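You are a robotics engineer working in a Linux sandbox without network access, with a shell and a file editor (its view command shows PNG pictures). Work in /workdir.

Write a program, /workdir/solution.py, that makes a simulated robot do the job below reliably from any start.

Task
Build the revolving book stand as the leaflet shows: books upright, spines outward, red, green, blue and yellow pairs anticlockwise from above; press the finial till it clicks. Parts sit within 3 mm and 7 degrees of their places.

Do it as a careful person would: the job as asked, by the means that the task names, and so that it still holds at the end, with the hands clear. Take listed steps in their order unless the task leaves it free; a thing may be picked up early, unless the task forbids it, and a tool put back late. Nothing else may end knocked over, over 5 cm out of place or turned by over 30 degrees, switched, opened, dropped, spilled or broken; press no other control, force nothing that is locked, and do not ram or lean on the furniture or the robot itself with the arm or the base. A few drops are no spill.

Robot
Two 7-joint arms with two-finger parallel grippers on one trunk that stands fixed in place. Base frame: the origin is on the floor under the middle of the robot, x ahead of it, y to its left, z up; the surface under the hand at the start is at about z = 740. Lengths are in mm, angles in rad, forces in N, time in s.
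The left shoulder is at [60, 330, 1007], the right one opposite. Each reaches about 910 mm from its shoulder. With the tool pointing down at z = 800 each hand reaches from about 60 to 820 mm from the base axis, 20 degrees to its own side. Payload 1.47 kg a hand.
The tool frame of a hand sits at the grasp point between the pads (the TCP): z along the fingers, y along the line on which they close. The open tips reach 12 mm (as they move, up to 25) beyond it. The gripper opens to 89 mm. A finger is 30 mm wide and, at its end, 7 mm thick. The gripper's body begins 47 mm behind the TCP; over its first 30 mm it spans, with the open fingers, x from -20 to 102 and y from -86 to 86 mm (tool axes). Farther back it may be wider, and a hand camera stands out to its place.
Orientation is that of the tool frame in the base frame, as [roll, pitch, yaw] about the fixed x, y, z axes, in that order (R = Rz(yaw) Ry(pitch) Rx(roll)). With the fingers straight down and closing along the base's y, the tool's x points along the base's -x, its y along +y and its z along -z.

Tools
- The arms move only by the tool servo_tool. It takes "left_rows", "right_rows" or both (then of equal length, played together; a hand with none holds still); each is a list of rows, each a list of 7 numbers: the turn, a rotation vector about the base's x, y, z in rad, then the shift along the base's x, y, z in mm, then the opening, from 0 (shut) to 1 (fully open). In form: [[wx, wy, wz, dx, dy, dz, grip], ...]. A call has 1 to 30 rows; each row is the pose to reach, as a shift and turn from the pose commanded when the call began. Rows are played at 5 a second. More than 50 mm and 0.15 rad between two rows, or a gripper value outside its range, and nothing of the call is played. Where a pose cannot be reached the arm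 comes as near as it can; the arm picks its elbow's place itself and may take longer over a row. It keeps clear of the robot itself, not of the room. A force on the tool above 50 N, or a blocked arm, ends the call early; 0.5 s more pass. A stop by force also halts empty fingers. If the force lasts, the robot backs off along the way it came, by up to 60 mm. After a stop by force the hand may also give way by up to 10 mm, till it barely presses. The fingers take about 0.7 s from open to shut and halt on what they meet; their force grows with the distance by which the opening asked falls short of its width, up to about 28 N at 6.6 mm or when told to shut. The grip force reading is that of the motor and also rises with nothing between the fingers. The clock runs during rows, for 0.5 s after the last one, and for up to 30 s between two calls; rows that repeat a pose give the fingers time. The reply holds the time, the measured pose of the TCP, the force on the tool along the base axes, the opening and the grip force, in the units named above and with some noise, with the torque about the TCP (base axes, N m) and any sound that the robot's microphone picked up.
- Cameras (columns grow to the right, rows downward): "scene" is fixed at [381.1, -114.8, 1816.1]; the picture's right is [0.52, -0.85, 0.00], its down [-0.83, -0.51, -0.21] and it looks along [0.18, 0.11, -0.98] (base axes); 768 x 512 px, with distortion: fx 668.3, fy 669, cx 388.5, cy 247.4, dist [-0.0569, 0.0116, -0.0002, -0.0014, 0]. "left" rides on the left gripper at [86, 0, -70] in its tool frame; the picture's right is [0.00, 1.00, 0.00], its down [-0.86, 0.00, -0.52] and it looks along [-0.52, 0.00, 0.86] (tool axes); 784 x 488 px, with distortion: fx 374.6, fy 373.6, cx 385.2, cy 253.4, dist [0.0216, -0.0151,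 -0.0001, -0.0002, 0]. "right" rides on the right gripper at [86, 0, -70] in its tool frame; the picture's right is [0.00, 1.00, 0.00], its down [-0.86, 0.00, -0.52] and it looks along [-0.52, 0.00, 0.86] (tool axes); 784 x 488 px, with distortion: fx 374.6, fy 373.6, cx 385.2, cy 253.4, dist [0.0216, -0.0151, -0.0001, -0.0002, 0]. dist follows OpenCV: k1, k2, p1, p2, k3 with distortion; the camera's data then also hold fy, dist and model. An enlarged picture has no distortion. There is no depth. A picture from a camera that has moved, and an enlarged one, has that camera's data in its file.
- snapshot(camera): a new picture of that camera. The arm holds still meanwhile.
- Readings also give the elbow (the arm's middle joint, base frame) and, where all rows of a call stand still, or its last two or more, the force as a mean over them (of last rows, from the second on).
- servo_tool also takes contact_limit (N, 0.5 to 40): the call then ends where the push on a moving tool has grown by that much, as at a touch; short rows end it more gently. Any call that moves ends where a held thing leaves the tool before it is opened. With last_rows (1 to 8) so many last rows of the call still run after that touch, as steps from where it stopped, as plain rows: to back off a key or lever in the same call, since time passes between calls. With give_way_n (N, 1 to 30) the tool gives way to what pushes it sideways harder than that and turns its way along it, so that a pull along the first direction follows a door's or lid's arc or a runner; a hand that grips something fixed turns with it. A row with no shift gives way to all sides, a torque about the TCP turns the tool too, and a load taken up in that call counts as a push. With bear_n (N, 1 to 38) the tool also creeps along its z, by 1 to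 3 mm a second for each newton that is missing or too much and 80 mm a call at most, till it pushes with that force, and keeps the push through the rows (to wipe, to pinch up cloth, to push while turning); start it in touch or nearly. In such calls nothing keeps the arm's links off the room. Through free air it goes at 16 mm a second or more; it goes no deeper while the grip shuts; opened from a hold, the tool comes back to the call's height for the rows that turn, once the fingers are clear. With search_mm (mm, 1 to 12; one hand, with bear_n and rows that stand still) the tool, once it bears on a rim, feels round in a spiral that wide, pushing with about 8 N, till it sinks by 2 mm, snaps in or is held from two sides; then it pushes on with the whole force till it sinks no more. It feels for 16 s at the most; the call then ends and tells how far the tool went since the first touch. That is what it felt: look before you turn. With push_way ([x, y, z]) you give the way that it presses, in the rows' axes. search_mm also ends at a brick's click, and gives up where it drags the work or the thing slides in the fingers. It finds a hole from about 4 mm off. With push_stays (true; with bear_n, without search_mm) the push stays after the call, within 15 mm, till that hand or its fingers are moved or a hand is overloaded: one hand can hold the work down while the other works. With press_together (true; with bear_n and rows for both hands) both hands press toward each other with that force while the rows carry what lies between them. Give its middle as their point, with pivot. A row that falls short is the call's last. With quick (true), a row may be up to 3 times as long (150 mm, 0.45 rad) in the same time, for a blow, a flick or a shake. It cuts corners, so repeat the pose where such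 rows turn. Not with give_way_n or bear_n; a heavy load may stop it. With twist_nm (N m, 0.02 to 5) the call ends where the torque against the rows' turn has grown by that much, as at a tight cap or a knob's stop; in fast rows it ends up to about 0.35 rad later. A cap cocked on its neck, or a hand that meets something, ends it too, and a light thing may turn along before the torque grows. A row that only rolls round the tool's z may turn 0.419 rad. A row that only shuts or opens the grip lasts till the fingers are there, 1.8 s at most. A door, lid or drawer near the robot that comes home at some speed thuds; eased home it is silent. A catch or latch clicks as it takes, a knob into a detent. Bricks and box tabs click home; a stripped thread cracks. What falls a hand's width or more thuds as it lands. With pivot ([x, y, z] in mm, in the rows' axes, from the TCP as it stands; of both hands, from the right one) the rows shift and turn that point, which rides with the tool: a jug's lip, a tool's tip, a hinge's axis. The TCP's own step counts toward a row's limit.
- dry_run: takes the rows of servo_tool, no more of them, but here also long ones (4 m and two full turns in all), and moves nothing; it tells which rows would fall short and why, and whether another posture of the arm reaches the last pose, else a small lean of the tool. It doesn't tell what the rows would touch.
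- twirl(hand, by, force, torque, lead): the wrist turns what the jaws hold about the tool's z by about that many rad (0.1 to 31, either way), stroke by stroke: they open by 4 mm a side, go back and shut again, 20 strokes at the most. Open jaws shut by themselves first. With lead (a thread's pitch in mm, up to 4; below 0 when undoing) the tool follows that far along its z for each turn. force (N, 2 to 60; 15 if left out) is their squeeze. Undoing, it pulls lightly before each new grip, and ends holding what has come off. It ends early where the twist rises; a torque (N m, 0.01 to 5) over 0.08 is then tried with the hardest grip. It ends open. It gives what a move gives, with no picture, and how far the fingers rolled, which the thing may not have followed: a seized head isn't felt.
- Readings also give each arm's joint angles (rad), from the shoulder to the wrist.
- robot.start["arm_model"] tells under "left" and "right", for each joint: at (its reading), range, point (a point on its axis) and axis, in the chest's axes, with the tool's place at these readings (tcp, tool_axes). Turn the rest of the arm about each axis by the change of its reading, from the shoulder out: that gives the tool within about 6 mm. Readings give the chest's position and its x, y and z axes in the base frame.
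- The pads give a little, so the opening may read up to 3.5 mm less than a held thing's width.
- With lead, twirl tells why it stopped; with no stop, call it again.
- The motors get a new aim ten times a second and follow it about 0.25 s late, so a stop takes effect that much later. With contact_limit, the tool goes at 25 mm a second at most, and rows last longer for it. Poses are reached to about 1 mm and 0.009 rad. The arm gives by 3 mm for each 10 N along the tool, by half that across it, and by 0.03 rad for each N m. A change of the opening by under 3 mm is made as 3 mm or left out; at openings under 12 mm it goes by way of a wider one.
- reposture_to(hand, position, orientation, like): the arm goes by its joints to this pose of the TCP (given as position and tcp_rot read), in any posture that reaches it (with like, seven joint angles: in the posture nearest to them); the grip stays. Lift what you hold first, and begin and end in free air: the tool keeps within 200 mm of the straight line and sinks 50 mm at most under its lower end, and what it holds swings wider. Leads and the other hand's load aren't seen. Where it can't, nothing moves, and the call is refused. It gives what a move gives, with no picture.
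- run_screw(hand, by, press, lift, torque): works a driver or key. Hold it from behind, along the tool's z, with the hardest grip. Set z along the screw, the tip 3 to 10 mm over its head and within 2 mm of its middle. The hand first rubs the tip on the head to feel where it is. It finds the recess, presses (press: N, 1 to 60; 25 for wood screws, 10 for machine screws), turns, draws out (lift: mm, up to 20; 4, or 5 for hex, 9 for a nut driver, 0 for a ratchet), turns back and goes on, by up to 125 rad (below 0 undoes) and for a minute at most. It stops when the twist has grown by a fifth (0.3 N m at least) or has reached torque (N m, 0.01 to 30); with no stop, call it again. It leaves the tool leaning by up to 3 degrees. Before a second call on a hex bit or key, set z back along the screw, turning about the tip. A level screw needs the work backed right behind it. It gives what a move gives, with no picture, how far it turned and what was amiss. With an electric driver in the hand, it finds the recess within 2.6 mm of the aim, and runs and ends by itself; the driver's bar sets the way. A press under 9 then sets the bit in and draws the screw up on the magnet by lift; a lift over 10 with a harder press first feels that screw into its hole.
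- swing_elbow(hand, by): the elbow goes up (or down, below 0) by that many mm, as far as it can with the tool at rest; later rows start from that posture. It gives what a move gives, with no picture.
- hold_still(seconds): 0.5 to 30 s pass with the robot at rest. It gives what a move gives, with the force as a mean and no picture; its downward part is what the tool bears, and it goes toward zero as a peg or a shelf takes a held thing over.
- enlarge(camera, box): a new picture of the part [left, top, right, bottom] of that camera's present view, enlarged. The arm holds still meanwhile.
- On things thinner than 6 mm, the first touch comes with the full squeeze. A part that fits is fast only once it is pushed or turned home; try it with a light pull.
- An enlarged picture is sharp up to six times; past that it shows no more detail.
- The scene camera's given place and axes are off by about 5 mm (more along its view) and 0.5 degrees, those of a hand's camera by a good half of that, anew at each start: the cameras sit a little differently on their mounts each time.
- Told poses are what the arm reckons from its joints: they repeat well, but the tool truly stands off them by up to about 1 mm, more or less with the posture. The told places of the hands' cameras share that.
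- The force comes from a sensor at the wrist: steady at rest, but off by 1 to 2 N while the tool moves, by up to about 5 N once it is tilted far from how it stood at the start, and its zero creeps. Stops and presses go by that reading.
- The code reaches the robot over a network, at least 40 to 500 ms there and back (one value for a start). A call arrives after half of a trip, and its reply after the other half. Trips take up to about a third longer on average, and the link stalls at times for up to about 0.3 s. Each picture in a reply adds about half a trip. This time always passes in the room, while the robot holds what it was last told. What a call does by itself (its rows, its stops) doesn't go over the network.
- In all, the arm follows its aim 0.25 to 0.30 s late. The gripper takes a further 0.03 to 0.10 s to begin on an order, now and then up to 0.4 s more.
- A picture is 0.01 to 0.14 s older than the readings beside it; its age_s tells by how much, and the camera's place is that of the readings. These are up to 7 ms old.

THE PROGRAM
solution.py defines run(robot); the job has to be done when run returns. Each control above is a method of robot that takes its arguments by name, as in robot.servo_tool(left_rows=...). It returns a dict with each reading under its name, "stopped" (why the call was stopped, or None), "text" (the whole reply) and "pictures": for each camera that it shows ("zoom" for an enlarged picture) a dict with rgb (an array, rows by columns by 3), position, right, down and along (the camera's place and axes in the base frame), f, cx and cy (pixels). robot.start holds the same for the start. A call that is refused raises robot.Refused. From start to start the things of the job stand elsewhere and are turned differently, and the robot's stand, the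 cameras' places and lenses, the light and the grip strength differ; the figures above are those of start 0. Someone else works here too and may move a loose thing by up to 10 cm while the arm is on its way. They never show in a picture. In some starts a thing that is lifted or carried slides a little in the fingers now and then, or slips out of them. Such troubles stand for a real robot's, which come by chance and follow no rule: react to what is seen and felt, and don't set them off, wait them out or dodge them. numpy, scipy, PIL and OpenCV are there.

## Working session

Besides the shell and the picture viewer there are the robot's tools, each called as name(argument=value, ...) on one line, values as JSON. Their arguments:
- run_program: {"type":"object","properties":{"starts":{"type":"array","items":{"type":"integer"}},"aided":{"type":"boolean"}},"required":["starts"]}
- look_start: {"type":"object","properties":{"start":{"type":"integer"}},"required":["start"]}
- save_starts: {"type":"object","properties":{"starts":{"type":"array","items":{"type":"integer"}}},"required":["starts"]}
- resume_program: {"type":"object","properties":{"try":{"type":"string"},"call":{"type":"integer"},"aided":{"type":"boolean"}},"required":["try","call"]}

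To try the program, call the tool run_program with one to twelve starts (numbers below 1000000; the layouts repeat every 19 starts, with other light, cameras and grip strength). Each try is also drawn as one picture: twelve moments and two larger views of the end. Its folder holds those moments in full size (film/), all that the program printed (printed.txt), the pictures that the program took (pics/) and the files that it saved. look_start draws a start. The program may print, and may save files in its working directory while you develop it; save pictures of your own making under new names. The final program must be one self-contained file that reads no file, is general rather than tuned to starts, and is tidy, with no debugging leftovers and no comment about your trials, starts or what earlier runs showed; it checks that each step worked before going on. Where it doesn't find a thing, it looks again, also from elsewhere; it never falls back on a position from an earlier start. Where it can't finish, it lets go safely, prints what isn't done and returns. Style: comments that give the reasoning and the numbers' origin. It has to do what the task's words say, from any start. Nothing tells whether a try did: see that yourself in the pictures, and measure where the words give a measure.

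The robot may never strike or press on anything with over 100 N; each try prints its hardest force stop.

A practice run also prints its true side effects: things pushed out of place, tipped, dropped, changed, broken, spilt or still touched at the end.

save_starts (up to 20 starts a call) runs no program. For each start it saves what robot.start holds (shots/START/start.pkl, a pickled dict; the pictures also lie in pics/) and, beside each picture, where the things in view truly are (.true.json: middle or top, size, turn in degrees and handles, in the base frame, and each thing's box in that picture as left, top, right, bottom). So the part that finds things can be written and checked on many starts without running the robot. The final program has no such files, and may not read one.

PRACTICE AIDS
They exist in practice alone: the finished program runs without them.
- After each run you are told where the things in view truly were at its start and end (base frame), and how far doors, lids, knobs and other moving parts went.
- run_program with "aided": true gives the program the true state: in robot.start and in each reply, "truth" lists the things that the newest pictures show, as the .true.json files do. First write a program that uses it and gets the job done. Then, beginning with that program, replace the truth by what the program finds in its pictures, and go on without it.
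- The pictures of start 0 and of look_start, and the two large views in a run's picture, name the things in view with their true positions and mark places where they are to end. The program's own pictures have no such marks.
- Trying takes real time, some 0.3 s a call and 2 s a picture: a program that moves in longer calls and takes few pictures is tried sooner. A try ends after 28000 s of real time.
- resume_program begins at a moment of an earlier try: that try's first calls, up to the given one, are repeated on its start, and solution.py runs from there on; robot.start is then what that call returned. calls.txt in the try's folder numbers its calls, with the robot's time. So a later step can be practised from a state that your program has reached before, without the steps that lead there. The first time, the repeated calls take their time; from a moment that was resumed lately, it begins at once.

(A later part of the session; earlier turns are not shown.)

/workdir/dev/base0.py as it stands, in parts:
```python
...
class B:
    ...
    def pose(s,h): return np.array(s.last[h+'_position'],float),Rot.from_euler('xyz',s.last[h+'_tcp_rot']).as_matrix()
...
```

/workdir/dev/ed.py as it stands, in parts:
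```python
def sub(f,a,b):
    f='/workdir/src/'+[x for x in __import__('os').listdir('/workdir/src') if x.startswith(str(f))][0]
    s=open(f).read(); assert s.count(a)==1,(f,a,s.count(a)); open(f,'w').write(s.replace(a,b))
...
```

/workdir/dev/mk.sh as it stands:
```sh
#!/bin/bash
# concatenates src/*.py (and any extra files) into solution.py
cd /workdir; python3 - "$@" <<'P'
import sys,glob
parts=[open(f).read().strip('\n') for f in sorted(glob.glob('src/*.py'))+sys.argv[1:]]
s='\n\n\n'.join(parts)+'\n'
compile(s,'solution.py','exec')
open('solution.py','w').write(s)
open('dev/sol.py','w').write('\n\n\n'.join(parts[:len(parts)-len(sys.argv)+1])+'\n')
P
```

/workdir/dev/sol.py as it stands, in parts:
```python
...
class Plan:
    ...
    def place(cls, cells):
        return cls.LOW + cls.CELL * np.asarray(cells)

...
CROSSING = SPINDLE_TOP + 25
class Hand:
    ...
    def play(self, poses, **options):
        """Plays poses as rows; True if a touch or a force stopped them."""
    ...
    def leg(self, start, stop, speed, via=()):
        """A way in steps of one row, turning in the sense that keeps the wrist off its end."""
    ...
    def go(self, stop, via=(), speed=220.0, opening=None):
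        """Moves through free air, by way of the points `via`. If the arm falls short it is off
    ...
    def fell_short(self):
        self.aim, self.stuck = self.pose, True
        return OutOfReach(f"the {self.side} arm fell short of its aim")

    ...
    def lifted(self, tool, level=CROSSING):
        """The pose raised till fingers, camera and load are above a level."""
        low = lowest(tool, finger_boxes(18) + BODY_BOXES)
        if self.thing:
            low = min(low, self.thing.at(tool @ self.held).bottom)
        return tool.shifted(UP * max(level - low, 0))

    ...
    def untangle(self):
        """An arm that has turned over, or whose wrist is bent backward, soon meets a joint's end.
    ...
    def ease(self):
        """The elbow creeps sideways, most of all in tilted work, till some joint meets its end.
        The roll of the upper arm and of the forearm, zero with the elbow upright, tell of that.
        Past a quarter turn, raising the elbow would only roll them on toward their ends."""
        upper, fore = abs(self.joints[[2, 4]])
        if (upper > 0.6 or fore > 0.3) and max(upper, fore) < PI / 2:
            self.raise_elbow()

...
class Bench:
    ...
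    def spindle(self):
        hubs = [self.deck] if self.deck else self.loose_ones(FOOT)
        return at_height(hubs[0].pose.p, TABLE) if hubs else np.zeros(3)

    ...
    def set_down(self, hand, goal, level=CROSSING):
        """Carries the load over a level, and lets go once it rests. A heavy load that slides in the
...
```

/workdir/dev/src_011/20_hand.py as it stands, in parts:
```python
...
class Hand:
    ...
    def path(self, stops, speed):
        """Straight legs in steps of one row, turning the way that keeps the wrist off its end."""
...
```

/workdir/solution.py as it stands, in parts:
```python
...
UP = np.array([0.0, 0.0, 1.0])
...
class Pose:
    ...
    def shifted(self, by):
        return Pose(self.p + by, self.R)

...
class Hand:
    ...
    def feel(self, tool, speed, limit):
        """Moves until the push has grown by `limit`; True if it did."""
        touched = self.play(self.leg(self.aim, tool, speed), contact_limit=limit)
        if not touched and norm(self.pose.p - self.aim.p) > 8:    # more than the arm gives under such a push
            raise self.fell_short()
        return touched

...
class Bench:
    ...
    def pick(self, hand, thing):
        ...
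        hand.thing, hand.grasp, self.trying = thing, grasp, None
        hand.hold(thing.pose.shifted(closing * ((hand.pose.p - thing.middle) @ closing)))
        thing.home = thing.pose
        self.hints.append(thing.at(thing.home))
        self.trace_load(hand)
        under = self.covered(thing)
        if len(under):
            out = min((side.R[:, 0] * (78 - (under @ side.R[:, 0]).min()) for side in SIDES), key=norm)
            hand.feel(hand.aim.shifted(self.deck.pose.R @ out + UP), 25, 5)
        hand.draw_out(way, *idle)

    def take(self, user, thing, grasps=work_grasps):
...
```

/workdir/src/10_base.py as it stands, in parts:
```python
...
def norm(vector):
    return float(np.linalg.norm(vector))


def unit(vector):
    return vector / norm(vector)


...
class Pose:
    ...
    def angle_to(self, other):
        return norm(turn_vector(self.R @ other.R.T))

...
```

```bash
cd /workdir && cat dev/ed.py | head -20; python3 - <<'E'
import sys; sys.path.insert(0,'dev')
from ed import sub
sub('20', '''        """Moves until the push has grown by `limit`; True if it did."""
        touched = self.play(self.leg(self.aim, tool, speed), contact_limit=limit)
        if not touched and norm(self.pose.p - self.aim.p) > 8:    # more than the arm gives under such a push
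            raise self.fell_short()
''', '''        """Moves until the push has grown by `limit`; True if it did. A stretched arm gives by up to
        0.8 mm for each N of its push, and that much lag does not mean that it has fallen short."""
        touched = self.play(self.leg(self.aim, tool, speed), contact_limit=limit)
        lag = self.pose.p - self.aim.p
        if not touched and norm(lag) > 8 + 0.8 * max(self.force @ unit(lag), 0):
            raise self.fell_short()
''')
sub('20', '''            self.untangle()
        self.ease()
        self.go(self.lifted(tool, level), opening=opening)
''', '''            self.untangle()
            level = max(level, CROSSING)    # a lower level holds only for the direct way
        self.ease()
        self.go(self.lifted(tool, level), opening=opening)
''')
sub('40', '''        """Puts a load back where it came from. After a slip the fingers may have shut on the spindle."""
        if hand.thing:
            self.set_down(hand, hand.thing.home)
''', '''        """Puts a load back where it came from. Its hold is in doubt, so it is lifted no further if it
        is still over that place. After a slip the fingers may have shut on the spindle."""
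        thing = hand.thing
        if thing:
            over = norm((thing.pose.p - thing.home.p)[:2]) < 3 and thing.pose.angle_to(thing.home) < 0.03
            self.set_down(hand, thing.home, thing.home.p[2] + 24 if over else CROSSING)
''')
E
grep -n "^def unit" -A4 src/10_base.py; grep -n "def bottom" -A3 src/*.py; grep -n "\.home" src/*.py
```

```text
def sub(f,a,b):
    f='/workdir/src/'+[x for x in __import__('os').listdir('/workdir/src') if x.startswith(str(f))][0]
    s=open(f).read(); assert s.count(a)==1,(f,a,s.count(a)); open(f,'w').write(s.replace(a,b))
def between(f,a,b,new):
    """replaces from a up to (not including) b; b=None: to the end"""
    f='/workdir/src/'+[x for x in __import__('os').listdir('/workdir/src') if x.startswith(str(f))][0]
    s=open(f).read(); assert s.count(a)==1,(f,a,s.count(a)); i=s.index(a); j=s.index(b,i+1) if b else len(s)
    open(f,'w').write(s[:i]+new+s[j:])
60:def unit(vector):
61-    return vector / norm(vector)
62-
63-
64-def grid(*axes):
src/12_shapes.py:223:    def bottom(self):
src/12_shapes.py-224-        return self.cloud[:, 2].min()
src/12_shapes.py-225-
src/12_shapes.py-226-    @property
src/12_shapes.py:204:        self.home = None    # where it was last taken from
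src/30_bench.py:399:        thing.home = thing.pose
src/30_bench.py:400:        self.hints.append(thing.at(thing.home))
src/30_bench.py:424:            if thing.shape is BOOK and thing.home.R[2, 2] < 0.85:
src/40_job.py:104:            over = norm((thing.pose.p - thing.home.p)[:2]) < 3 and thing.pose.angle_to(thing.home) < 0.03
src/40_job.py:105:            self.set_down(hand, thing.home, thing.home.p[2] + 24 if over else CROSSING)
```

```bash
cd /workdir && python3 - <<'E'
import sys; sys.path.insert(0,'dev')
from ed import sub
sub('20', "if not touched and norm(lag) > 8 + 0.8 * max(self.force @ unit(lag), 0):", "if not touched and min(norm(lag), norm(lag - 0.8 * self.force)) > 8:")
sub('30', '''            hand.feel(hand.aim.shifted(self.deck.pose.R @ out + UP), 25, 5)
''', '''            hand.feel(hand.aim.shifted(self.deck.pose.R @ out + UP), 25, 5)
            thing.home = thing.pose    # it could not be put back under the deck
''')
E
dev/mk.sh && python3 dev/lint.py | head -3; diff keep/solution_072.py solution.py; md5sum solution.py
```

```text
unused top []
unused methods []
unused attrs set()
1131c1131,1132
<         """Moves until the push has grown by `limit`; True if it did."""
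---
>         """Moves until the push has grown by `limit`; True if it did. A stretched arm gives by up to
>         0.8 mm for each N of its push, and that much lag does not mean that it has fallen short."""
1133c1134,1135
<         if not touched and norm(self.pose.p - self.aim.p) > 8:    # more than the arm gives under such a push
---
>         lag = self.pose.p - self.aim.p
>         if not touched and min(norm(lag), norm(lag - 0.8 * self.force)) > 8:
1163a1166
>             level = max(level, CROSSING)    # a lower level holds only for the direct way
1846a1850
>             thing.home = thing.pose    # it could not be put back under the deck
2174,2176c2178,2183
<         """Puts a load back where it came from. After a slip the fingers may have shut on the spindle."""
<         if hand.thing:
<             self.set_down(hand, hand.thing.home)
---
>         """Puts a load back where it came from. Its hold is in doubt, so it is lifted no further if it
>         is still over that place. After a slip the fingers may have shut on the spindle."""
>         thing = hand.thing
>         if thing:
>             over = norm((thing.pose.p - thing.home.p)[:2]) < 3 and thing.pose.angle_to(thing.home) < 0.03
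>             self.set_down(hand, thing.home, thing.home.p[2] + 24 if over else CROSSING)
feee546317302a1740a89334374cd77c  solution.py
```

run_program(starts=[250,257,258,259,260,261,262,263,264,265,266,267])

```text
start 250: the program ran to its end; ended at 2272 s after 976 calls; force stops 0; side effects: none; picture: runs/077_start250/film.png
truly, at the start (base frame, mm): weighted foot middle [517.0, -57.0, 818.0], turned -95.0 degrees; bearing ring middle [605.0, 69.0, 752.0], turned 31.0 degrees; lower deck middle [621.0, 208.0, 795.0], turned -90.0 degrees; top deck middle [452.0, 243.0, 759.0], turned -90.0 degrees; partition middle [405.0, 95.0, 792.0], turned -90.0 degrees; turned post middle [430.0, -241.0, 799.0], turned -90.0 degrees; miniature book middle [574.0, -300.0, 783.0], turned 53.0 degrees; miniature book middle [484.0, -350.0, 783.0], turned -105.0 degrees; partition middle [447.0, 95.0, 792.0], turned -90.0 degrees; turned post middle [430.0, -297.0, 799.0], turned -90.0 degrees; miniature book middle [513.0, -238.0, 783.0], turned -94.0 degrees; miniature book middle [605.0, -412.0, 783.0], turned -86.0 degrees; partition middle [489.0, 95.0, 792.0], turned -90.0 degrees; turned post middle [430.0, -353.0, 799.0], turned -90.0 degrees; miniature book middle [398.0, -480.0, 775.0], turned -14.0 degrees; miniature book middle [605.0, -238.0, 783.0], turned -92.0 degrees
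truly, at the end (base frame, mm): weighted foot middle [520.0, -72.0, 818.0], turned -97.0 degrees; lower deck middle [521.0, -71.0, 813.0], turned 92.0 degrees; top deck middle [452.0, 243.0, 759.0], turned -90.0 degrees; partition middle [565.0, -84.0, 816.0], turned 2.0 degrees; turned post middle [478.0, -105.0, 788.0], turned 154.0 degrees; miniature book middle [574.0, -300.0, 783.0], turned 53.0 degrees; miniature book middle [484.0, -350.0, 783.0], turned -105.0 degrees; partition middle [533.0, -27.0, 816.0], turned 92.0 degrees; turned post middle [584.0, -4.0, 821.0], turned -66.0 degrees; miniature book middle [513.0, -238.0, 783.0], turned -94.0 degrees; miniature book middle [605.0, -412.0, 783.0], turned -86.0 degrees; partition middle [477.0, -57.0, 816.0], turned 2.0 degrees; turned post middle [587.0, -135.0, 822.0], turned -111.0 degrees; miniature book middle [398.0, -480.0, 775.0], turned -14.0 degrees; miniature book middle [605.0, -238.0, 783.0], turned -92.0 degrees; partition middle [511.0, -115.0, 816.0], turned -88.0 degrees
the lower deck, attempt 1: the finial slipped out of the fingers
the lower deck, attempt 2: the lower deck slipped out of the fingers
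the lower deck, attempt 3: the lower deck slipped out of the fingers
post 1, attempt 1: the post slipped out of the fingers
post 4, attempt 1: the post does not sit in its place
post 4, attempt 2: no post is in sight
post 4, attempt 3: no post is in sight
post 4, attempt 4: no post is in sight
post 4, attempt 5: no post is in sight
post 4, attempt 6: no post is in sight
post 4, attempt 7: no post is in sight
post 4, attempt 8: no post is in sight
post 4, attempt 9: no post is in sight
post 4, attempt 10: no post is in sight
post 4, attempt 11: no post is in sight
post 4, attempt 12: no post is in sight
Not done: post 4, red book 1, red book 2, green book 1, green book 2, blue book 1, blue book 2, yellow book 1, yellow book 2, checking the posts, checking yellow book 2, checking yellow book 1, checking blue book 2, checking blue book 1, checking green book 2, checking green book 1, checking red book 2, checking red book 1, checking partition 1, checking partition 2, checking partition 3, checking partition 4, the top deck, the finial

start 257: the program ran to its end; ended at 1461 s after 819 calls; force stops 0; side effects: none; picture: runs/077_start257/film.png
truly, at the start (base frame, mm): weighted foot middle [447.0, -92.0, 818.0], turned -87.0 degrees; bearing ring middle [297.0, 4.0, 744.0], turned 33.0 degrees; lower deck middle [518.0, 243.0, 795.0], turned -90.0 degrees; top deck middle [352.0, 243.0, 759.0], turned -90.0 degrees; partition middle [305.0, 95.0, 792.0], turned -90.0 degrees; turned post middle [330.0, -241.0, 799.0], turned -90.0 degrees; miniature book middle [505.0, -296.0, 783.0], turned -87.0 degrees; miniature book middle [278.0, -476.0, 775.0], turned 27.0 degrees; partition middle [347.0, 95.0, 792.0], turned -90.0 degrees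; turned post middle [330.0, -297.0, 799.0], turned -90.0 degrees; miniature book middle [413.0, -238.0, 783.0], turned -94.0 degrees; miniature book middle [592.0, -353.0, 775.0], turned 6.0 degrees; partition middle [389.0, 95.0, 792.0], turned -90.0 degrees; turned post middle [330.0, -353.0, 799.0], turned -90.0 degrees; miniature book middle [445.0, -351.0, 783.0], turned -24.0 degrees; miniature book middle [505.0, -238.0, 783.0], turned -92.0 degrees
truly, at the end (base frame, mm): weighted foot middle [447.0, -92.0, 818.0], turned -87.0 degrees; bearing ring middle [447.0, -92.0, 762.0], turned 37.0 degrees; lower deck middle [447.0, -92.0, 813.0], turned -90.0 degrees; top deck middle [447.0, -92.0, 873.0], turned -90.0 degrees; partition middle [433.0, -136.0, 815.0], turned -90.0 degrees; turned post middle [512.0, -27.0, 821.0], turned -90.0 degrees; miniature book middle [402.0, -131.0, 816.0], turned -90.0 degrees; miniature book middle [403.0, -99.0, 816.0], turned -90.0 degrees; partition middle [403.0, -78.0, 815.0], turned 0.0 degrees; turned post middle [382.0, -157.0, 821.0], turned 67.0 degrees; miniature book middle [486.0, -137.0, 816.0], turned 0.0 degrees; partition middle [461.0, -48.0, 815.0], turned 90.0 degrees; turned post middle [512.0, -157.0, 821.0], turned -112.0 degrees; miniature book middle [492.0, -84.0, 816.0], turned 90.0 degrees; miniature book middle [492.0, -52.0, 816.0], turned 90.0 degrees; partition middle [490.0, -105.0, 815.0], turned 0.0 degrees

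start 258: the program ran to its end; ended at 1238 s after 839 calls; force stops 0; side effects: none; picture: runs/077_start258/film.png
truly, at the start (base frame, mm): weighted foot middle [459.0, -75.0, 818.0], turned -171.0 degrees; bearing ring middle [595.0, 3.0, 744.0], turned 5.0 degrees; lower deck middle [565.0, 263.0, 795.0], turned -88.0 degrees; top deck middle [399.0, 257.0, 759.0], turned -88.0 degrees; partition middle [357.0, 108.0, 792.0], turned -88.0 degrees; turned post middle [380.0, -241.0, 799.0], turned -90.0 degrees; miniature book middle [555.0, -296.0, 783.0], turned -87.0 degrees; miniature book middle [463.0, -354.0, 783.0], turned -93.0 degrees; partition middle [399.0, 109.0, 792.0], turned -88.0 degrees; turned post middle [380.0, -297.0, 799.0], turned -90.0 degrees; miniature book middle [463.0, -238.0, 783.0], turned -94.0 degrees; miniature book middle [349.0, -480.0, 775.0], turned 75.0 degrees; partition middle [441.0, 111.0, 792.0], turned -88.0 degrees; turned post middle [380.0, -353.0, 799.0], turned -90.0 degrees; miniature book middle [463.0, -412.0, 783.0], turned -88.0 degrees; miniature book middle [555.0, -238.0, 783.0], turned -92.0 degrees
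truly, at the end (base frame, mm): lower deck middle [459.0, -75.0, 813.0], turned -88.0 degrees; top deck middle [459.0, -75.0, 873.0], turned -88.0 degrees; partition middle [416.0, -63.0, 815.0], turned 2.0 degrees; turned post middle [526.0, -137.0, 821.0], turned -133.0 degrees; miniature book middle [415.0, -84.0, 816.0], turned -88.0 degrees; miniature book middle [416.0, -116.0, 816.0], turned -88.0 degrees; turned post middle [392.0, -12.0, 821.0], turned 47.0 degrees; partition middle [503.0, -87.0, 815.0], turned 2.0 degrees; turned post middle [521.0, -8.0, 821.0], turned -66.0 degrees; miniature book middle [503.0, -33.0, 816.0], turned 92.0 degrees; miniature book middle [503.0, -65.0, 816.0], turned 92.0 degrees; turned post middle [397.0, -141.0, 821.0], turned 115.0 degrees; finial middle [459.0, -75.0, 900.0], turned 4.0 degrees; polishing cloth middle [604.0, -634.0, 767.0], its own corners [[589.0, -619.0, 741.0], [626.0, -727.0, 748.0], [628.0, -575.0, 792.0], [626.0, -516.0, 741.0]], 19% lying open; book board middle [475.0, -325.0, 749.0], turned -90.0 degrees
yellow book 2, attempt 1: no yellow book is in sight

start 259: the program ran to its end; ended at 2457 s after 1597 calls; force stops 0; side effects: none; picture: runs/077_start259/film.png
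truly, at the start (base frame, mm): weighted foot middle [602.0, -36.0, 818.0], turned 57.0 degrees; bearing ring middle [576.0, 130.0, 752.0], turned -56.0 degrees; lower deck middle [624.0, 293.0, 795.0], turned -92.0 degrees; top deck middle [458.0, 298.0, 759.0], turned -92.0 degrees; partition middle [406.0, 152.0, 792.0], turned -92.0 degrees; turned post middle [430.0, -191.0, 799.0], turned -90.0 degrees; miniature book middle [591.0, -260.0, 783.0], turned -75.0 degrees; miniature book middle [471.0, -303.0, 783.0], turned -168.0 degrees; partition middle [448.0, 150.0, 792.0], turned -92.0 degrees; turned post middle [430.0, -247.0, 799.0], turned -90.0 degrees; miniature book middle [478.0, -198.0, 783.0], turned 89.0 degrees; miniature book middle [368.0, -328.0, 775.0], turned 174.0 degrees; partition middle [490.0, 149.0, 792.0], turned -92.0 degrees; turned post middle [430.0, -303.0, 799.0], turned -90.0 degrees; miniature book middle [591.0, -314.0, 783.0], turned 101.0 degrees; miniature book middle [605.0, -188.0, 783.0], turned -92.0 degrees
truly, at the end (base frame, mm): weighted foot middle [520.0, -53.0, 818.0], turned 59.0 degrees; lower deck middle [520.0, -53.0, 813.0], turned -90.0 degrees; top deck middle [520.0, -54.0, 873.0], turned -90.0 degrees; partition middle [476.0, -42.0, 816.0], turned 0.0 degrees; turned post middle [455.0, 12.0, 821.0], turned 23.0 degrees; miniature book middle [475.0, -60.0, 816.0], turned -90.0 degrees; miniature book middle [475.0, -92.0, 816.0], turned -91.0 degrees; miniature book middle [559.0, -98.0, 816.0], turned 0.0 degrees; turned post middle [585.0, -118.0, 821.0], turned -135.0 degrees; finial middle [160.0, -87.0, 56.0], turned -56.0 degrees
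the bearing ring, attempt 1: the bearing ring slipped out of the fingers
yellow book 1, attempt 1: the yellow book slipped out of the fingers
the top deck, attempt 1: the top deck slipped out of the fingers
the finial, attempt 1: the finial does not go down the spindle
the finial, attempt 2: the finial does not go down the spindle
the finial, attempt 3: the finial slipped out of the fingers
the finial, attempt 4: the finial is not where it was seen
the finial, attempt 5: no finial is in sight
the finial, attempt 6: no finial is in sight
the finial, attempt 7: the left arm was stopped: stopped in row 13 (left hand): the force on the tool changed by as much as was asked; the commanded pose now lies on the row's line, as far along as the tool got
the finial, attempt 8: the finial is not where it was seen
the finial, attempt 9: no finial is in sight
the finial, attempt 10: no finial is in sight
the finial, attempt 11: no finial is in sight
the finial, attempt 12: no finial is in sight
Not done: the finial

start 260: the program ran to its end; ended at 1416 s after 936 calls; force stops 0; side effects: none; picture: runs/077_start260/film.png
truly, at the start (base frame, mm): weighted foot middle [550.0, -133.0, 818.0], turned 36.0 degrees; bearing ring middle [652.0, 14.0, 752.0], turned 97.0 degrees; lower deck middle [668.0, 193.0, 795.0], turned -90.0 degrees; top deck middle [502.0, 193.0, 759.0], turned -90.0 degrees; partition middle [455.0, 45.0, 792.0], turned -90.0 degrees; turned post middle [477.0, -291.0, 799.0], turned -90.0 degrees; miniature book middle [652.0, -347.0, 783.0], turned -87.0 degrees; miniature book middle [745.0, -426.0, 775.0], turned -161.0 degrees; partition middle [497.0, 45.0, 792.0], turned -90.0 degrees; turned post middle [477.0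, -347.0, 799.0], turned -90.0 degrees; miniature book middle [525.0, -291.0, 783.0], turned -42.0 degrees; miniature book middle [610.0, -431.0, 783.0], turned -67.0 degrees; partition middle [539.0, 45.0, 792.0], turned -90.0 degrees; turned post middle [476.0, -403.0, 799.0], turned -90.0 degrees; miniature book middle [522.0, -458.0, 783.0], turned 77.0 degrees; miniature book middle [652.0, -289.0, 783.0], turned -92.0 degrees
truly, at the end (base frame, mm): lower deck middle [479.0, -117.0, 813.0], turned -101.0 degrees; top deck middle [479.0, -118.0, 873.0], turned -101.0 degrees; partition middle [519.0, -139.0, 815.0], turned -11.0 degrees; turned post middle [555.0, -65.0, 821.0], turned -34.0 degrees; turned post middle [530.0, -193.0, 821.0], turned -124.0 degrees; miniature book middle [510.0, -169.0, 816.0], turned -11.0 degrees; miniature book middle [478.0, -163.0, 816.0], turned -11.0 degrees; partition middle [457.0, -158.0, 815.0], turned -101.0 degrees; turned post middle [427.0, -42.0, 821.0], turned 56.0 degrees; miniature book middle [530.0, -86.0, 816.0], turned 79.0 degrees; miniature book middle [524.0, -118.0, 816.0], turned 79.0 degrees; turned post middle [403.0, -169.0, 821.0], turned 146.0 degrees; finial middle [479.0, -118.0, 900.0], turned 162.0 degrees

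start 261: the program ran to its end; ended at 1739 s after 1036 calls; force stops 0; side effects: none; picture: runs/077_start261/film.png
truly, at the start (base frame, mm): weighted foot middle [476.0, -157.0, 818.0], turned 88.0 degrees; bearing ring middle [568.0, 13.0, 752.0], turned 88.0 degrees; lower deck middle [568.0, 193.0, 795.0], turned -90.0 degrees; top deck middle [402.0, 193.0, 759.0], turned -90.0 degrees; partition middle [355.0, 45.0, 792.0], turned -90.0 degrees; turned post middle [380.0, -291.0, 799.0], turned -90.0 degrees; miniature book middle [553.0, -330.0, 783.0], turned 101.0 degrees; miniature book middle [354.0, -539.0, 775.0], turned -159.0 degrees; partition middle [397.0, 45.0, 792.0], turned -90.0 degrees; turned post middle [380.0, -347.0, 799.0], turned -90.0 degrees; miniature book middle [463.0, -288.0, 783.0], turned -94.0 degrees; miniature book middle [645.0, -452.0, 775.0], turned 7.0 degrees; partition middle [439.0, 45.0, 792.0], turned -90.0 degrees; turned post middle [380.0, -403.0, 799.0], turned -90.0 degrees; miniature book middle [502.0, -467.0, 783.0], turned -90.0 degrees; miniature book middle [555.0, -288.0, 783.0], turned -92.0 degrees
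truly, at the end (base frame, mm): weighted foot middle [461.0, -129.0, 818.0], turned 86.0 degrees; bearing ring middle [461.0, -129.0, 762.0], turned 96.0 degrees; lower deck middle [461.0, -129.0, 813.0], turned -89.0 degrees; top deck middle [461.0, -130.0, 873.0], turned -89.0 degrees; partition middle [474.0, -85.0, 815.0], turned 91.0 degrees; turned post middle [528.0, -192.0, 821.0], turned -134.0 degrees; miniature book middle [417.0, -138.0, 816.0], turned -89.0 degrees; partition middle [417.0, -116.0, 815.0], turned 1.0 degrees; turned post middle [397.0, -195.0, 821.0], turned 91.0 degrees; miniature book middle [502.0, -174.0, 816.0], turned 1.0 degrees; partition middle [504.0, -141.0, 815.0], turned 1.0 degrees; turned post middle [525.0, -63.0, 821.0], turned 91.0 degrees; miniature book middle [505.0, -89.0, 816.0], turned 91.0 degrees; miniature book middle [506.0, -121.0, 816.0], turned 91.0 degrees; partition middle [449.0, -173.0, 815.0], turned -89.0 degrees; turned post middle [395.0, -66.0, 821.0], turned 68.0 degrees
the lower deck, attempt 1: no finial is in sight
post 1, attempt 1: the post slipped out of the fingers
red book 1, attempt 1: the red book slipped out of the fingers
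yellow book 1, attempt 1: the yellow book met something on its way down

start 262: the program ran to its end; ended at 1304 s after 927 calls; force stops 0; side effects: none; picture: runs/077_start262/film.png
truly, at the start (base frame, mm): weighted foot middle [532.0, -87.0, 818.0], turned -48.0 degrees; bearing ring middle [540.0, 116.0, 752.0], turned -92.0 degrees; lower deck middle [568.0, 263.0, 795.0], turned -92.0 degrees; top deck middle [402.0, 268.0, 759.0], turned -92.0 degrees; partition middle [350.0, 122.0, 792.0], turned -92.0 degrees; turned post middle [380.0, -241.0, 799.0], turned -90.0 degrees; miniature book middle [555.0, -296.0, 783.0], turned -87.0 degrees; miniature book middle [318.0, -340.0, 775.0], turned 165.0 degrees; partition middle [392.0, 120.0, 792.0], turned -92.0 degrees; turned post middle [380.0, -297.0, 799.0], turned -90.0 degrees; miniature book middle [463.0, -238.0, 783.0], turned -94.0 degrees; miniature book middle [652.0, -341.0, 775.0], turned -119.0 degrees; partition middle [434.0, 119.0, 792.0], turned -92.0 degrees; turned post middle [380.0, -353.0, 799.0], turned -90.0 degrees; miniature book middle [463.0, -412.0, 783.0], turned -88.0 degrees; miniature book middle [555.0, -238.0, 783.0], turned -92.0 degrees
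truly, at the end (base frame, mm): weighted foot middle [527.0, -58.0, 818.0], turned -46.0 degrees; bearing ring middle [528.0, -59.0, 762.0], turned -96.0 degrees; lower deck middle [527.0, -58.0, 813.0], turned -88.0 degrees; top deck middle [528.0, -58.0, 873.0], turned -88.0 degrees; turned post middle [461.0, 5.0, 821.0], turned 47.0 degrees; miniature book middle [483.0, -99.0, 816.0], turned -88.0 degrees; miniature book middle [482.0, -67.0, 816.0], turned -88.0 degrees; turned post middle [465.0, -125.0, 821.0], turned 92.0 degrees; miniature book middle [568.0, -101.0, 816.0], turned 2.0 degrees; miniature book middle [536.0, -102.0, 816.0], turned 2.0 degrees; turned post middle [590.0, 9.0, 821.0], turned -65.0 degrees; miniature book middle [572.0, -49.0, 816.0], turned 92.0 degrees; partition middle [516.0, -102.0, 815.0], turned -88.0 degrees; miniature book middle [486.0, -14.0, 816.0], turned -178.0 degrees; miniature book middle [519.0, -13.0, 816.0], turned -178.0 degrees; finial middle [527.0, -58.0, 900.0], turned 174.0 degrees
the bearing ring, attempt 1: the foot is not where it was

start 263: the program ran to its end; ended at 1464 s after 842 calls; force stops 0; side effects: none; picture: runs/077_start263/film.png
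truly, at the start (base frame, mm): weighted foot middle [476.0, -55.0, 818.0], turned -173.0 degrees; bearing ring middle [598.0, 49.0, 744.0], turned -99.0 degrees; lower deck middle [569.0, 294.0, 795.0], turned -90.0 degrees; top deck middle [403.0, 294.0, 759.0], turned -90.0 degrees; partition middle [357.0, 145.0, 792.0], turned -90.0 degrees; turned post middle [380.0, -191.0, 799.0], turned -90.0 degrees; miniature book middle [555.0, -246.0, 783.0], turned -87.0 degrees; miniature book middle [435.0, -311.0, 783.0], turned 92.0 degrees; partition middle [399.0, 146.0, 792.0], turned -90.0 degrees; turned post middle [380.0, -247.0, 799.0], turned -90.0 degrees; miniature book middle [463.0, -188.0, 783.0], turned -94.0 degrees; miniature book middle [491.0, -422.0, 775.0], turned -63.0 degrees; partition middle [441.0, 146.0, 792.0], turned -90.0 degrees; turned post middle [380.0, -303.0, 799.0], turned -90.0 degrees; miniature book middle [543.0, -355.0, 783.0], turned 162.0 degrees; miniature book middle [539.0, -191.0, 783.0], turned -79.0 degrees
truly, at the end (base frame, mm): weighted foot middle [515.0, -40.0, 818.0], turned -171.0 degrees; bearing ring middle [515.0, -41.0, 762.0], turned -107.0 degrees; lower deck middle [515.0, -40.0, 813.0], turned -88.0 degrees; top deck middle [515.0, -40.0, 873.0], turned -88.0 degrees; partition middle [471.0, -28.0, 815.0], turned 1.0 degrees; turned post middle [578.0, 27.0, 821.0], turned -89.0 degrees; miniature book middle [471.0, -81.0, 816.0], turned -88.0 degrees; miniature book middle [470.0, -49.0, 816.0], turned -88.0 degrees; miniature book middle [556.0, -84.0, 816.0], turned 2.0 degrees; turned post middle [448.0, 23.0, 821.0], turned 25.0 degrees; miniature book middle [559.0, 1.0, 816.0], turned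 92.0 degrees; partition middle [503.0, -84.0, 815.0], turned -89.0 degrees; turned post middle [452.0, -107.0, 821.0], turned 114.0 degrees; miniature book middle [506.0, 5.0, 816.0], turned -179.0 degrees; miniature book middle [474.0, 4.0, 816.0], turned -178.0 degrees; finial middle [515.0, -40.0, 900.0], turned 91.0 degrees
the foot, attempt 1: the foot is not where it was seen

start 264: the program ran to its end; ended at 1553 s after 861 calls; force stops 0; side effects: none; picture: runs/077_start264/film.png
truly, at the start (base frame, mm): weighted foot middle [490.0, -96.0, 818.0], turned -80.0 degrees; bearing ring middle [579.0, 103.0, 752.0], turned 172.0 degrees; lower deck middle [568.0, 243.0, 795.0], turned -90.0 degrees; top deck middle [402.0, 243.0, 759.0], turned -90.0 degrees; partition middle [355.0, 95.0, 792.0], turned -90.0 degrees; turned post middle [380.0, -241.0, 799.0], turned -90.0 degrees; miniature book middle [555.0, -296.0, 783.0], turned -87.0 degrees; miniature book middle [351.0, -483.0, 775.0], turned 37.0 degrees; partition middle [397.0, 95.0, 792.0], turned -90.0 degrees; turned post middle [380.0, -297.0, 799.0], turned -90.0 degrees; miniature book middle [421.0, -234.0, 783.0], turned 165.0 degrees; miniature book middle [652.0, -335.0, 775.0], turned 27.0 degrees; partition middle [439.0, 95.0, 792.0], turned -90.0 degrees; turned post middle [380.0, -353.0, 799.0], turned -90.0 degrees; miniature book middle [540.0, -482.0, 775.0], turned -34.0 degrees; miniature book middle [555.0, -238.0, 783.0], turned -92.0 degrees
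truly, at the end (base frame, mm): weighted foot middle [490.0, -88.0, 818.0], turned -80.0 degrees; lower deck middle [491.0, -88.0, 813.0], turned -89.0 degrees; top deck middle [491.0, -88.0, 873.0], turned -89.0 degrees; partition middle [448.0, -75.0, 815.0], turned 1.0 degrees; miniature book middle [446.0, -128.0, 816.0], turned -90.0 degrees; miniature book middle [446.0, -97.0, 816.0], turned -90.0 degrees; turned post middle [427.0, -153.0, 821.0], turned 90.0 degrees; miniature book middle [531.0, -133.0, 816.0], turned 0.0 degrees; miniature book middle [499.0, -133.0, 816.0], turned 0.0 degrees; turned post middle [556.0, -152.0, 821.0], turned -113.0 degrees; turned post middle [425.0, -24.0, 821.0], turned 68.0 degrees; finial middle [490.0, -88.0, 900.0], turned 82.0 degrees; polishing cloth middle [604.0, -634.0, 767.0], its own corners [[589.0, -619.0, 741.0], [626.0, -727.0, 748.0], [628.0, -575.0, 792.0], [626.0, -516.0, 741.0]], 19% lying open; book board middle [475.0, -325.0, 749.0], turned -90.0 degrees

start 265: the program ran to its end; ended at 1283 s after 948 calls; force stops 0; side effects: none; picture: runs/077_start265/film.png
truly, at the start (base frame, mm): weighted foot middle [515.0, -93.0, 818.0], turned 106.0 degrees; bearing ring middle [526.0, 115.0, 752.0], turned 73.0 degrees; lower deck middle [568.0, 243.0, 795.0], turned -90.0 degrees; top deck middle [402.0, 243.0, 759.0], turned -90.0 degrees; partition middle [355.0, 95.0, 792.0], turned -90.0 degrees; turned post middle [380.0, -241.0, 799.0], turned -90.0 degrees; miniature book middle [543.0, -308.0, 783.0], turned -11.0 degrees; miniature book middle [558.0, -372.0, 783.0], turned -1.0 degrees; partition middle [397.0, 95.0, 792.0], turned -90.0 degrees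; turned post middle [380.0, -297.0, 799.0], turned -90.0 degrees; miniature book middle [463.0, -238.0, 783.0], turned -94.0 degrees; miniature book middle [540.0, -481.0, 775.0], turned -94.0 degrees; partition middle [439.0, 95.0, 792.0], turned -90.0 degrees; turned post middle [380.0, -353.0, 799.0], turned -90.0 degrees; miniature book middle [466.0, -481.0, 775.0], turned 119.0 degrees; miniature book middle [555.0, -238.0, 783.0], turned -92.0 degrees
truly, at the end (base frame, mm): lower deck middle [509.0, -80.0, 813.0], turned -86.0 degrees; top deck middle [510.0, -80.0, 873.0], turned -86.0 degrees; partition middle [554.0, -90.0, 815.0], turned -176.0 degrees; turned post middle [440.0, -20.0, 821.0], turned 49.0 degrees; miniature book middle [467.0, -123.0, 816.0], turned -86.0 degrees; miniature book middle [465.0, -91.0, 816.0], turned -86.0 degrees; turned post middle [450.0, -149.0, 821.0], turned 93.0 degrees; miniature book middle [552.0, -123.0, 816.0], turned 4.0 degrees; miniature book middle [520.0, -124.0, 816.0], turned 4.0 degrees; partition middle [465.0, -70.0, 815.0], turned -176.0 degrees; turned post middle [579.0, -140.0, 821.0], turned -109.0 degrees; miniature book middle [551.0, -37.0, 816.0], turned 94.0 degrees; miniature book middle [553.0, -69.0, 816.0], turned 94.0 degrees; turned post middle [569.0, -10.0, 821.0], turned -64.0 degrees; finial middle [509.0, -80.0, 900.0], turned 92.0 degrees; polishing cloth middle [604.0, -635.0, 767.0], its own corners [[588.0, -620.0, 741.0], [626.0, -727.0, 748.0], [627.0, -575.0, 792.0], [626.0, -517.0, 741.0]], 19% lying open
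partition 1, attempt 1: the partition slipped out of the fingers
partition 3, attempt 1: the partition slipped out of the fingers
partition 3, attempt 2: the left arm was stopped: stopped in row 1 (left hand): the held thing left the tool; the commanded pose is now the measured one

start 266: the program ran to its end; ended at 1170 s after 860 calls; force stops 0; side effects: none; picture: runs/077_start266/film.png
truly, at the start (base frame, mm): weighted foot middle [565.0, -20.0, 818.0], turned 164.0 degrees; bearing ring middle [703.0, 57.0, 744.0], turned -129.0 degrees; lower deck middle [668.0, 306.0, 795.0], turned -93.0 degrees; top deck middle [502.0, 314.0, 759.0], turned -93.0 degrees; partition middle [448.0, 168.0, 792.0], turned -93.0 degrees; turned post middle [480.0, -191.0, 799.0], turned -90.0 degrees; miniature book middle [655.0, -246.0, 783.0], turned -87.0 degrees; miniature book middle [753.0, -347.0, 775.0], turned -32.0 degrees; partition middle [490.0, 166.0, 792.0], turned -93.0 degrees; turned post middle [480.0, -247.0, 799.0], turned -90.0 degrees; miniature book middle [537.0, -184.0, 783.0], turned 145.0 degrees; miniature book middle [574.0, -415.0, 775.0], turned 85.0 degrees; partition middle [532.0, 164.0, 792.0], turned -93.0 degrees; turned post middle [480.0, -303.0, 799.0], turned -90.0 degrees; miniature book middle [537.0, -303.0, 783.0], turned 77.0 degrees; miniature book middle [655.0, -188.0, 783.0], turned -92.0 degrees
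truly, at the end (base frame, mm): weighted foot middle [503.0, -22.0, 818.0], turned 165.0 degrees; lower deck middle [503.0, -22.0, 813.0], turned -90.0 degrees; top deck middle [503.0, -22.0, 873.0], turned -90.0 degrees; partition middle [489.0, -66.0, 815.0], turned 89.0 degrees; turned post middle [569.0, 43.0, 821.0], turned -68.0 degrees; miniature book middle [458.0, -60.0, 816.0], turned -91.0 degrees; miniature book middle [459.0, -29.0, 816.0], turned -91.0 degrees; partition middle [547.0, -36.0, 815.0], turned -1.0 degrees; turned post middle [439.0, 43.0, 821.0], turned 44.0 degrees; miniature book middle [511.0, -66.0, 816.0], turned -1.0 degrees; partition middle [517.0, 22.0, 815.0], turned 90.0 degrees; miniature book middle [549.0, -14.0, 816.0], turned 89.0 degrees; partition middle [460.0, -8.0, 815.0], turned 0.0 degrees; turned post middle [438.0, -86.0, 821.0], turned 111.0 degrees; miniature book middle [496.0, 23.0, 816.0], turned 180.0 degrees; finial middle [503.0, -22.0, 900.0], turned 174.0 degrees
partition 2, attempt 1: the partition slipped out of the fingers

start 267: the program ran to its end; ended at 1471 s after 983 calls; force stops 0; side effects: none; picture: runs/077_start267/film.png
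truly, at the start (base frame, mm): weighted foot middle [374.0, -179.0, 818.0], turned 20.0 degrees; bearing ring middle [479.0, 15.0, 752.0], turned -72.0 degrees; lower deck middle [513.0, 170.0, 795.0], turned -86.0 degrees; top deck middle [347.0, 158.0, 759.0], turned -86.0 degrees; partition middle [311.0, 7.0, 792.0], turned -86.0 degrees; turned post middle [322.0, -337.0, 799.0], turned -89.0 degrees; miniature book middle [498.0, -389.0, 783.0], turned -86.0 degrees; miniature book middle [604.0, -557.0, 775.0], turned -155.0 degrees; partition middle [353.0, 10.0, 792.0], turned -86.0 degrees; turned post middle [323.0, -393.0, 799.0], turned -89.0 degrees; miniature book middle [370.0, -334.0, 783.0], turned 35.0 degrees; miniature book middle [285.0, -589.0, 775.0], turned -111.0 degrees; partition middle [395.0, 13.0, 792.0], turned -86.0 degrees; turned post middle [324.0, -449.0, 799.0], turned -89.0 degrees; miniature book middle [477.0, -490.0, 783.0], turned 45.0 degrees; miniature book middle [497.0, -331.0, 783.0], turned -91.0 degrees
truly, at the end (base frame, mm): weighted foot middle [430.0, -155.0, 818.0], turned 19.0 degrees; bearing ring middle [430.0, -155.0, 762.0], turned -75.0 degrees; lower deck middle [430.0, -154.0, 813.0], turned -88.0 degrees; top deck middle [431.0, -155.0, 873.0], turned -88.0 degrees; turned post middle [364.0, -91.0, 821.0], turned 25.0 degrees; miniature book middle [387.0, -195.0, 816.0], turned -88.0 degrees; miniature book middle [386.0, -163.0, 816.0], turned -88.0 degrees; miniature book middle [472.0, -197.0, 816.0], turned 1.0 degrees; partition middle [443.0, -110.0, 815.0], turned 92.0 degrees; miniature book middle [475.0, -145.0, 816.0], turned 92.0 degrees; miniature book middle [473.0, -113.0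, 816.0], turned 92.0 degrees; partition middle [474.0, -166.0, 815.0], turned 1.0 degrees; turned post middle [368.0, -221.0, 821.0], turned 115.0 degrees; miniature book middle [389.0, -110.0, 816.0], turned -179.0 degrees; finial middle [430.0, -155.0, 900.0], turned 61.0 degrees; book board middle [419.0, -419.0, 749.0], turned -89.0 degrees
the bearing ring, attempt 1: the foot is not where it was
green book 1, attempt 1: the green book slipped out of the fingers
yellow book 2, attempt 1: the yellow book slipped out of the fingers
yellow book 2, attempt 2: the yellow book slipped out of the fingers
```

```bash
cd /workdir; cp solution.py keep/solution_077.py; cp -r src keep/src_077; ls runs/077_start250/pics/*.png | sed 's/.*\///' | sort -n | tail -130 | tr '\n' ' ' | sed 's/.png//g'; echo; grep -n "def find_lying_posts" -A22 src/*.py | cut -d- -f3-; grep -n "def find_covered_posts" -A26 src/*.py | cut -d- -f3-;  grep -n "def find_fallen" -A50 src/*.py | cut -d- -f3-; grep -n "def look_round" -A40 src/30_bench.py
```

```text
600_right 602_right 606_right 610_right 612_right 615_right 619_left 622_left 626_left 630_left 636_right 638_right 640_right 642_right 646_right 650_right 653_right 656_right 660_left 663_left 667_left 671_left 676_right 678_right 680_right 682_right 686_right 690_right 692_right 695_right 700_left 704_left 708_left 712_left 718_right 720_right 722_right 724_right 727_right 731_right 733_right 737_right 741_left 744_left 748_left 752_left 757_right 759_right 762_right 764_right 766_right 768_right 770_right 773_right 778_left 783_left 786_left 789_left 793_right 795_right 797_right 799_right 804_right 808_right 812_right 816_right 823_left 827_left 831_left 835_left 841_right 843_right 845_right 847_right 850_right 853_right 855_right 858_right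 864_left 868_left 872_left 876_left 880_right 882_right 884_right 886_right 890_right 894_right 896_right 899_right 904_left 908_left 912_left 916_left 920_right 922_right 924_right 927_right 930_right 934_right 937_right 939_right 945_left 948_left 952_left 956_left 962_right 964_right 966_right 968_right 971_right 975_right 977_right 980_right 984_left 987_left 990_left 993_left 998_right 1000_right 1002_right 1004_right 1008_right 1011_right 1013_right 1016_right 1021_left 1025_left 1029_left 1033_left 
src/16_find.py:133:def find_lying_posts(plan):
    """One that has rolled between the books shows only piecemeal, which a plan puts together.
    A tray's rim looks much the same there, so the score is kept low and the outline has to decide."""
    matches = {z: plan.match([(plan.layer("walnut", z + 7), oblong(46, 5, 4, 6))], 58, np.radians(np.arange(0, 180, 5)))
               for z in (TABLE, TRAY)}
    return [(0.22 + 0.5 * score, pose @ LYING_POST) for score, pose in plan.peaks(matches, 0.2, 30, 12)]


def find_books(plan):
    return plan.peaks({z: plan.match([(plan.layer("white", z + 69), oblong(22, 9.5, 1.5, 4))], 34,
                                     np.radians(np.arange(0, 180, 5))) for z in (TABLE, TRAY)}, 0.4, 24, 12)


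def votes_map(view, colour, known, rivals, area):
    """1 where a picture shows a colour that no known thing accounts for, -1 where it does not, and
    0 where that tells nothing, as a known thing or one of the `rivals` colours may be in front."""
    on_table = cv2.warpPerspective(area, Plan.warp(view, TABLE), view.size)
    alike = {colour, "any", {"walnut": "pale"}.get(colour)}    # pale wood in shade passes for walnut
    unclaimed = view.clear_of([thing for thing in known if alike & set(thing.colours)])
    absent = 1 - np.max([view.mask(name) for name in {colour, *rivals}], axis=0)
    votes = view.mask(colour) * unclaimed * on_table - absent * view.clear_of(known)
    return np.pad(cv2.GaussianBlur(votes, (0, 0), 2)[1:-1, 1:-1], 1)

src/16_find.py:162:def find_covered_posts(views, known, area, spindle):
    """One that has rolled against the foot may show no more than its ends from under the deck."""
    poses = [upright(spindle, yaw) @ Pose([along, out, 0]) @ LYING_POST
             for yaw, along, out in grid(np.arange(120) * PI / 60, np.arange(-42, 43, 6), (77, 82, 88))]
    points = np.array([pose(POST.cloud[::4] * (0.6, 0.6, 1)) for pose in poses])
    cast = np.hstack([votes(view, votes_map(view, "walnut", known, (), area), points) for view in views])
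    scores = cast.sum(1) / (abs(cast).sum(1) + 20)
    return [(0.42 + 0.5 * scores[k], poses[k]) for k in scores.argsort()[-6:] if scores[k] > 0.15]


def patches(thing):
    """A thing's colours, each with points about its middle that show it, the ways these face, and
    how much it says to see that colour. Pages in shade are as grey as the tray."""
    shape = thing.shape
    if shape is not BOOK:
        points = 0.9 * (shape.cloud[Fit.DICE.permutation(len(shape.cloud))[:50]] - shape.middle)
        return [(shape.colour, points, 0 * points, 1)]
    bound = np.vstack([grid((-21, -7, 7, 21), (-12, 12), (-31, -10, 10, 31)), grid((25,), (-8, 8), (-31, 0, 31))])
    return [(colour, points, np.trunc(points / (25, 12, 35)), worth)
            for colour, points, worth in ((thing.cover, bound, 1), ("grey", PAGES, 0.4))]


def halo_of(shape):
    """Points about a shape's middle that lie 12 mm outside it."""
    return grid(*[(-1, 0, 1)] * 3)[::2] * (shape.size / 2 + 12)


src/16_find.py:189:def find_fallen(thing, views, known, rivals, area):
    """Poses of a thing that may lie anyhow: it has to fill, and stay inside, its colour's patch in
    every view. Random poses are tried where the patches meet, and the best are bred on."""
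    parts, dice = patches(thing), Fit.DICE
    maps = [[worth * votes_map(view, colour, known, rivals, area) for colour, _, _, worth in parts]
            for view in views]
    halo = halo_of(thing.shape)

    def rate(middles, turns):
        total = count = spill = 0
        for view, layers in zip(views, maps):
            eyes = np.einsum("ni,nij->nj", view.camera.p - middles, turns)
            for layer, (_, points, normals, _) in zip(layers, parts):
                facing = eyes @ normals.T >= 40 * abs(normals).sum(1)
                total += (votes(view, layer, middles[:, None] + points @ turns.transpose(0, 2, 1)) * facing).sum(1)
                count += facing.sum(1)
            spill += np.maximum(votes(view, layers[0], middles[:, None] + halo @ turns.transpose(0, 2, 1)), 0).mean(1)
        sunk = np.maximum(TABLE - middles[:, 2] - (turns[:, 2] @ parts[0][1].T).min(1), 0)
        return total / count - 0.5 * spill / len(views) - 0.02 * sunk

    cells = Plan.place(4 * np.argwhere(area[::4, ::4]))
    space = np.vstack([np.c_[cells, np.full(len(cells), TABLE + z)] for z in (4, 12, 22, 34, 47, 65, 90, 125)])
    cast = np.array([[votes(view, layer, space) for layer in layers] for view, layers in zip(views, maps)], float)
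    promise = np.maximum(cast.max(1).sum(0) - 0.7, 0) ** 3 * (cast[:, 0].max(0) > 0.5)
    if not promise.any():
        return []
    count = 6000
    squarely = Rotation.create_group("O").as_matrix()[dice.integers(24, size=count)]
    turns = turn(dice.normal(size=(count, 3)) * dice.random((count, 1)) ** 2) @ turn(
        UP * dice.uniform(0, 2 * PI, (count, 1))) @ squarely
    middles = dice.choice(space, count, p=promise / promise.sum())
    scores, found = rate(middles, turns), []
    for _ in range(30):
        middle, R = middles[scores.argmax()], turns[scores.argmax()]
        # Later picks are steered toward other places.
        scores[scores.argmax()] = -9
        scores -= 0.02 * (np.linalg.norm(middles - middle, axis=1) < 40)
        for size in (1, 1, 0.7, 0.5, 0.35, 0.25, 0.15, 0.1):
            steps = np.vstack([np.zeros(6), dice.normal(size=(100, 6))]) * size
            brood = middle + 7 * steps[:, :3], turn(0.25 * steps[:, 3:]) @ R
            rated = rate(*brood)
            middle, R = (trials[rated.argmax()] for trials in brood)
        found.append((rated.max(), Pose(middle - R @ thing.shape.middle, R)))
    kept = []
    for score, pose in sorted(found, key=lambda pair: -pair[0]):
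        middle = pose(thing.shape.middle)
        if score > 0.1 and sum(norm(other(thing.shape.middle) - middle) < 100 for _, other in kept) < 10:
            # Colour leaves the lean open by some 20 degrees, and most things end flat on a face.
            flat = nudged(pose, np.r_[0, 0, 0, thing.at(pose).slant], thing.shape.middle)
            kept += [(0.4 + 0.5 * score, pose), (0.4 + 0.5 * score, flat)]
    return kept[:24]
223:    def look_round(self, hand, place, attempt=0):
224-        """Looks at a place from four sides, and finds out afresh what lies there."""
225-        views, points = [], self.obstacles()
226-        headings = np.array([-2.3, -0.77, 0.77, 2.3]) + 0.45 * np.sin(2.4 * attempt)
227-        for heading in hand.bearing(place) + headings * (1 if hand.wrist() < 0 else -1):
228-            # The place shows between the open fingers, which hide only the far corners.
229-            tool = tool_pose(at_height(place, 960) + 40 * turn_z(heading)[:, 0], heading)
230-            with suppress(OutOfReach):
231-                self.view_from(hand, points, tool, FULL_OPENING)
232-            views.append(hand.look())
233-        if self.deck and norm((self.spindle - place)[:2]) < 220:
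234-            if self.see_stand(views) and self.deck.shape is LOWER_DECK:
235-                self.see_posts(views)
236-        self.restock(views, [thing for thing in self.loose if norm((thing.middle - place)[:2]) < 140], FINDERS, True)
237-
238-    def see_stand(self, views):
239-        """Measures the deck, which turns freely on its ring, with all that is on it; True if seen."""
240-        def likeness(pose):
241-            parts = [thing.at(pose @ thing.seat) for thing in self.built if thing.seat]
242-            return sum(np.r_[0, view.shows(part.colours[-1], part.cloud[part.cloud[:, 2] > TOP_SEAT - 35])].mean()
243-                       + Fit(part.shape, part.pose, [view], np.zeros(6)).support for part in parts for view in views)
244-
245-        fit = self.fit(self.deck, views, 0.8, 0.5, 0.004, 0.04)
246-        pose = fit.pose
247-        if fit.support < 0.6:
248-            fit = max((self.fit(self.deck, views, 3, 0.5, 0.004, 0.08, self.deck.pose @ upright([0, 0, 0], yaw))
249-                       for yaw in np.arange(-0.7, 0.71, 0.14)), key=lambda fit: fit.support)
250-            # The deck looks the same after a quarter turn, but what stands on it does not.
251-            pose = max((fit.pose @ upright([0, 0, 0], k * PI / 2) for k in range(4)),
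252-                       key=lambda pose: likeness(pose) - 0.3 * pose.angle_to(self.deck.pose))
253-        if fit.support < SEEN:
254-            return False
255-        self.deck.pose = pose
256-        for thing in self.built:
257-            if thing.seat:
258-                thing.pose = pose @ thing.seat
259-        return True
260-
261-    def see_deck(self, hand):
262-        view = hand.look(self.deck.cloud)
263-        if not self.see_stand([view]):
```

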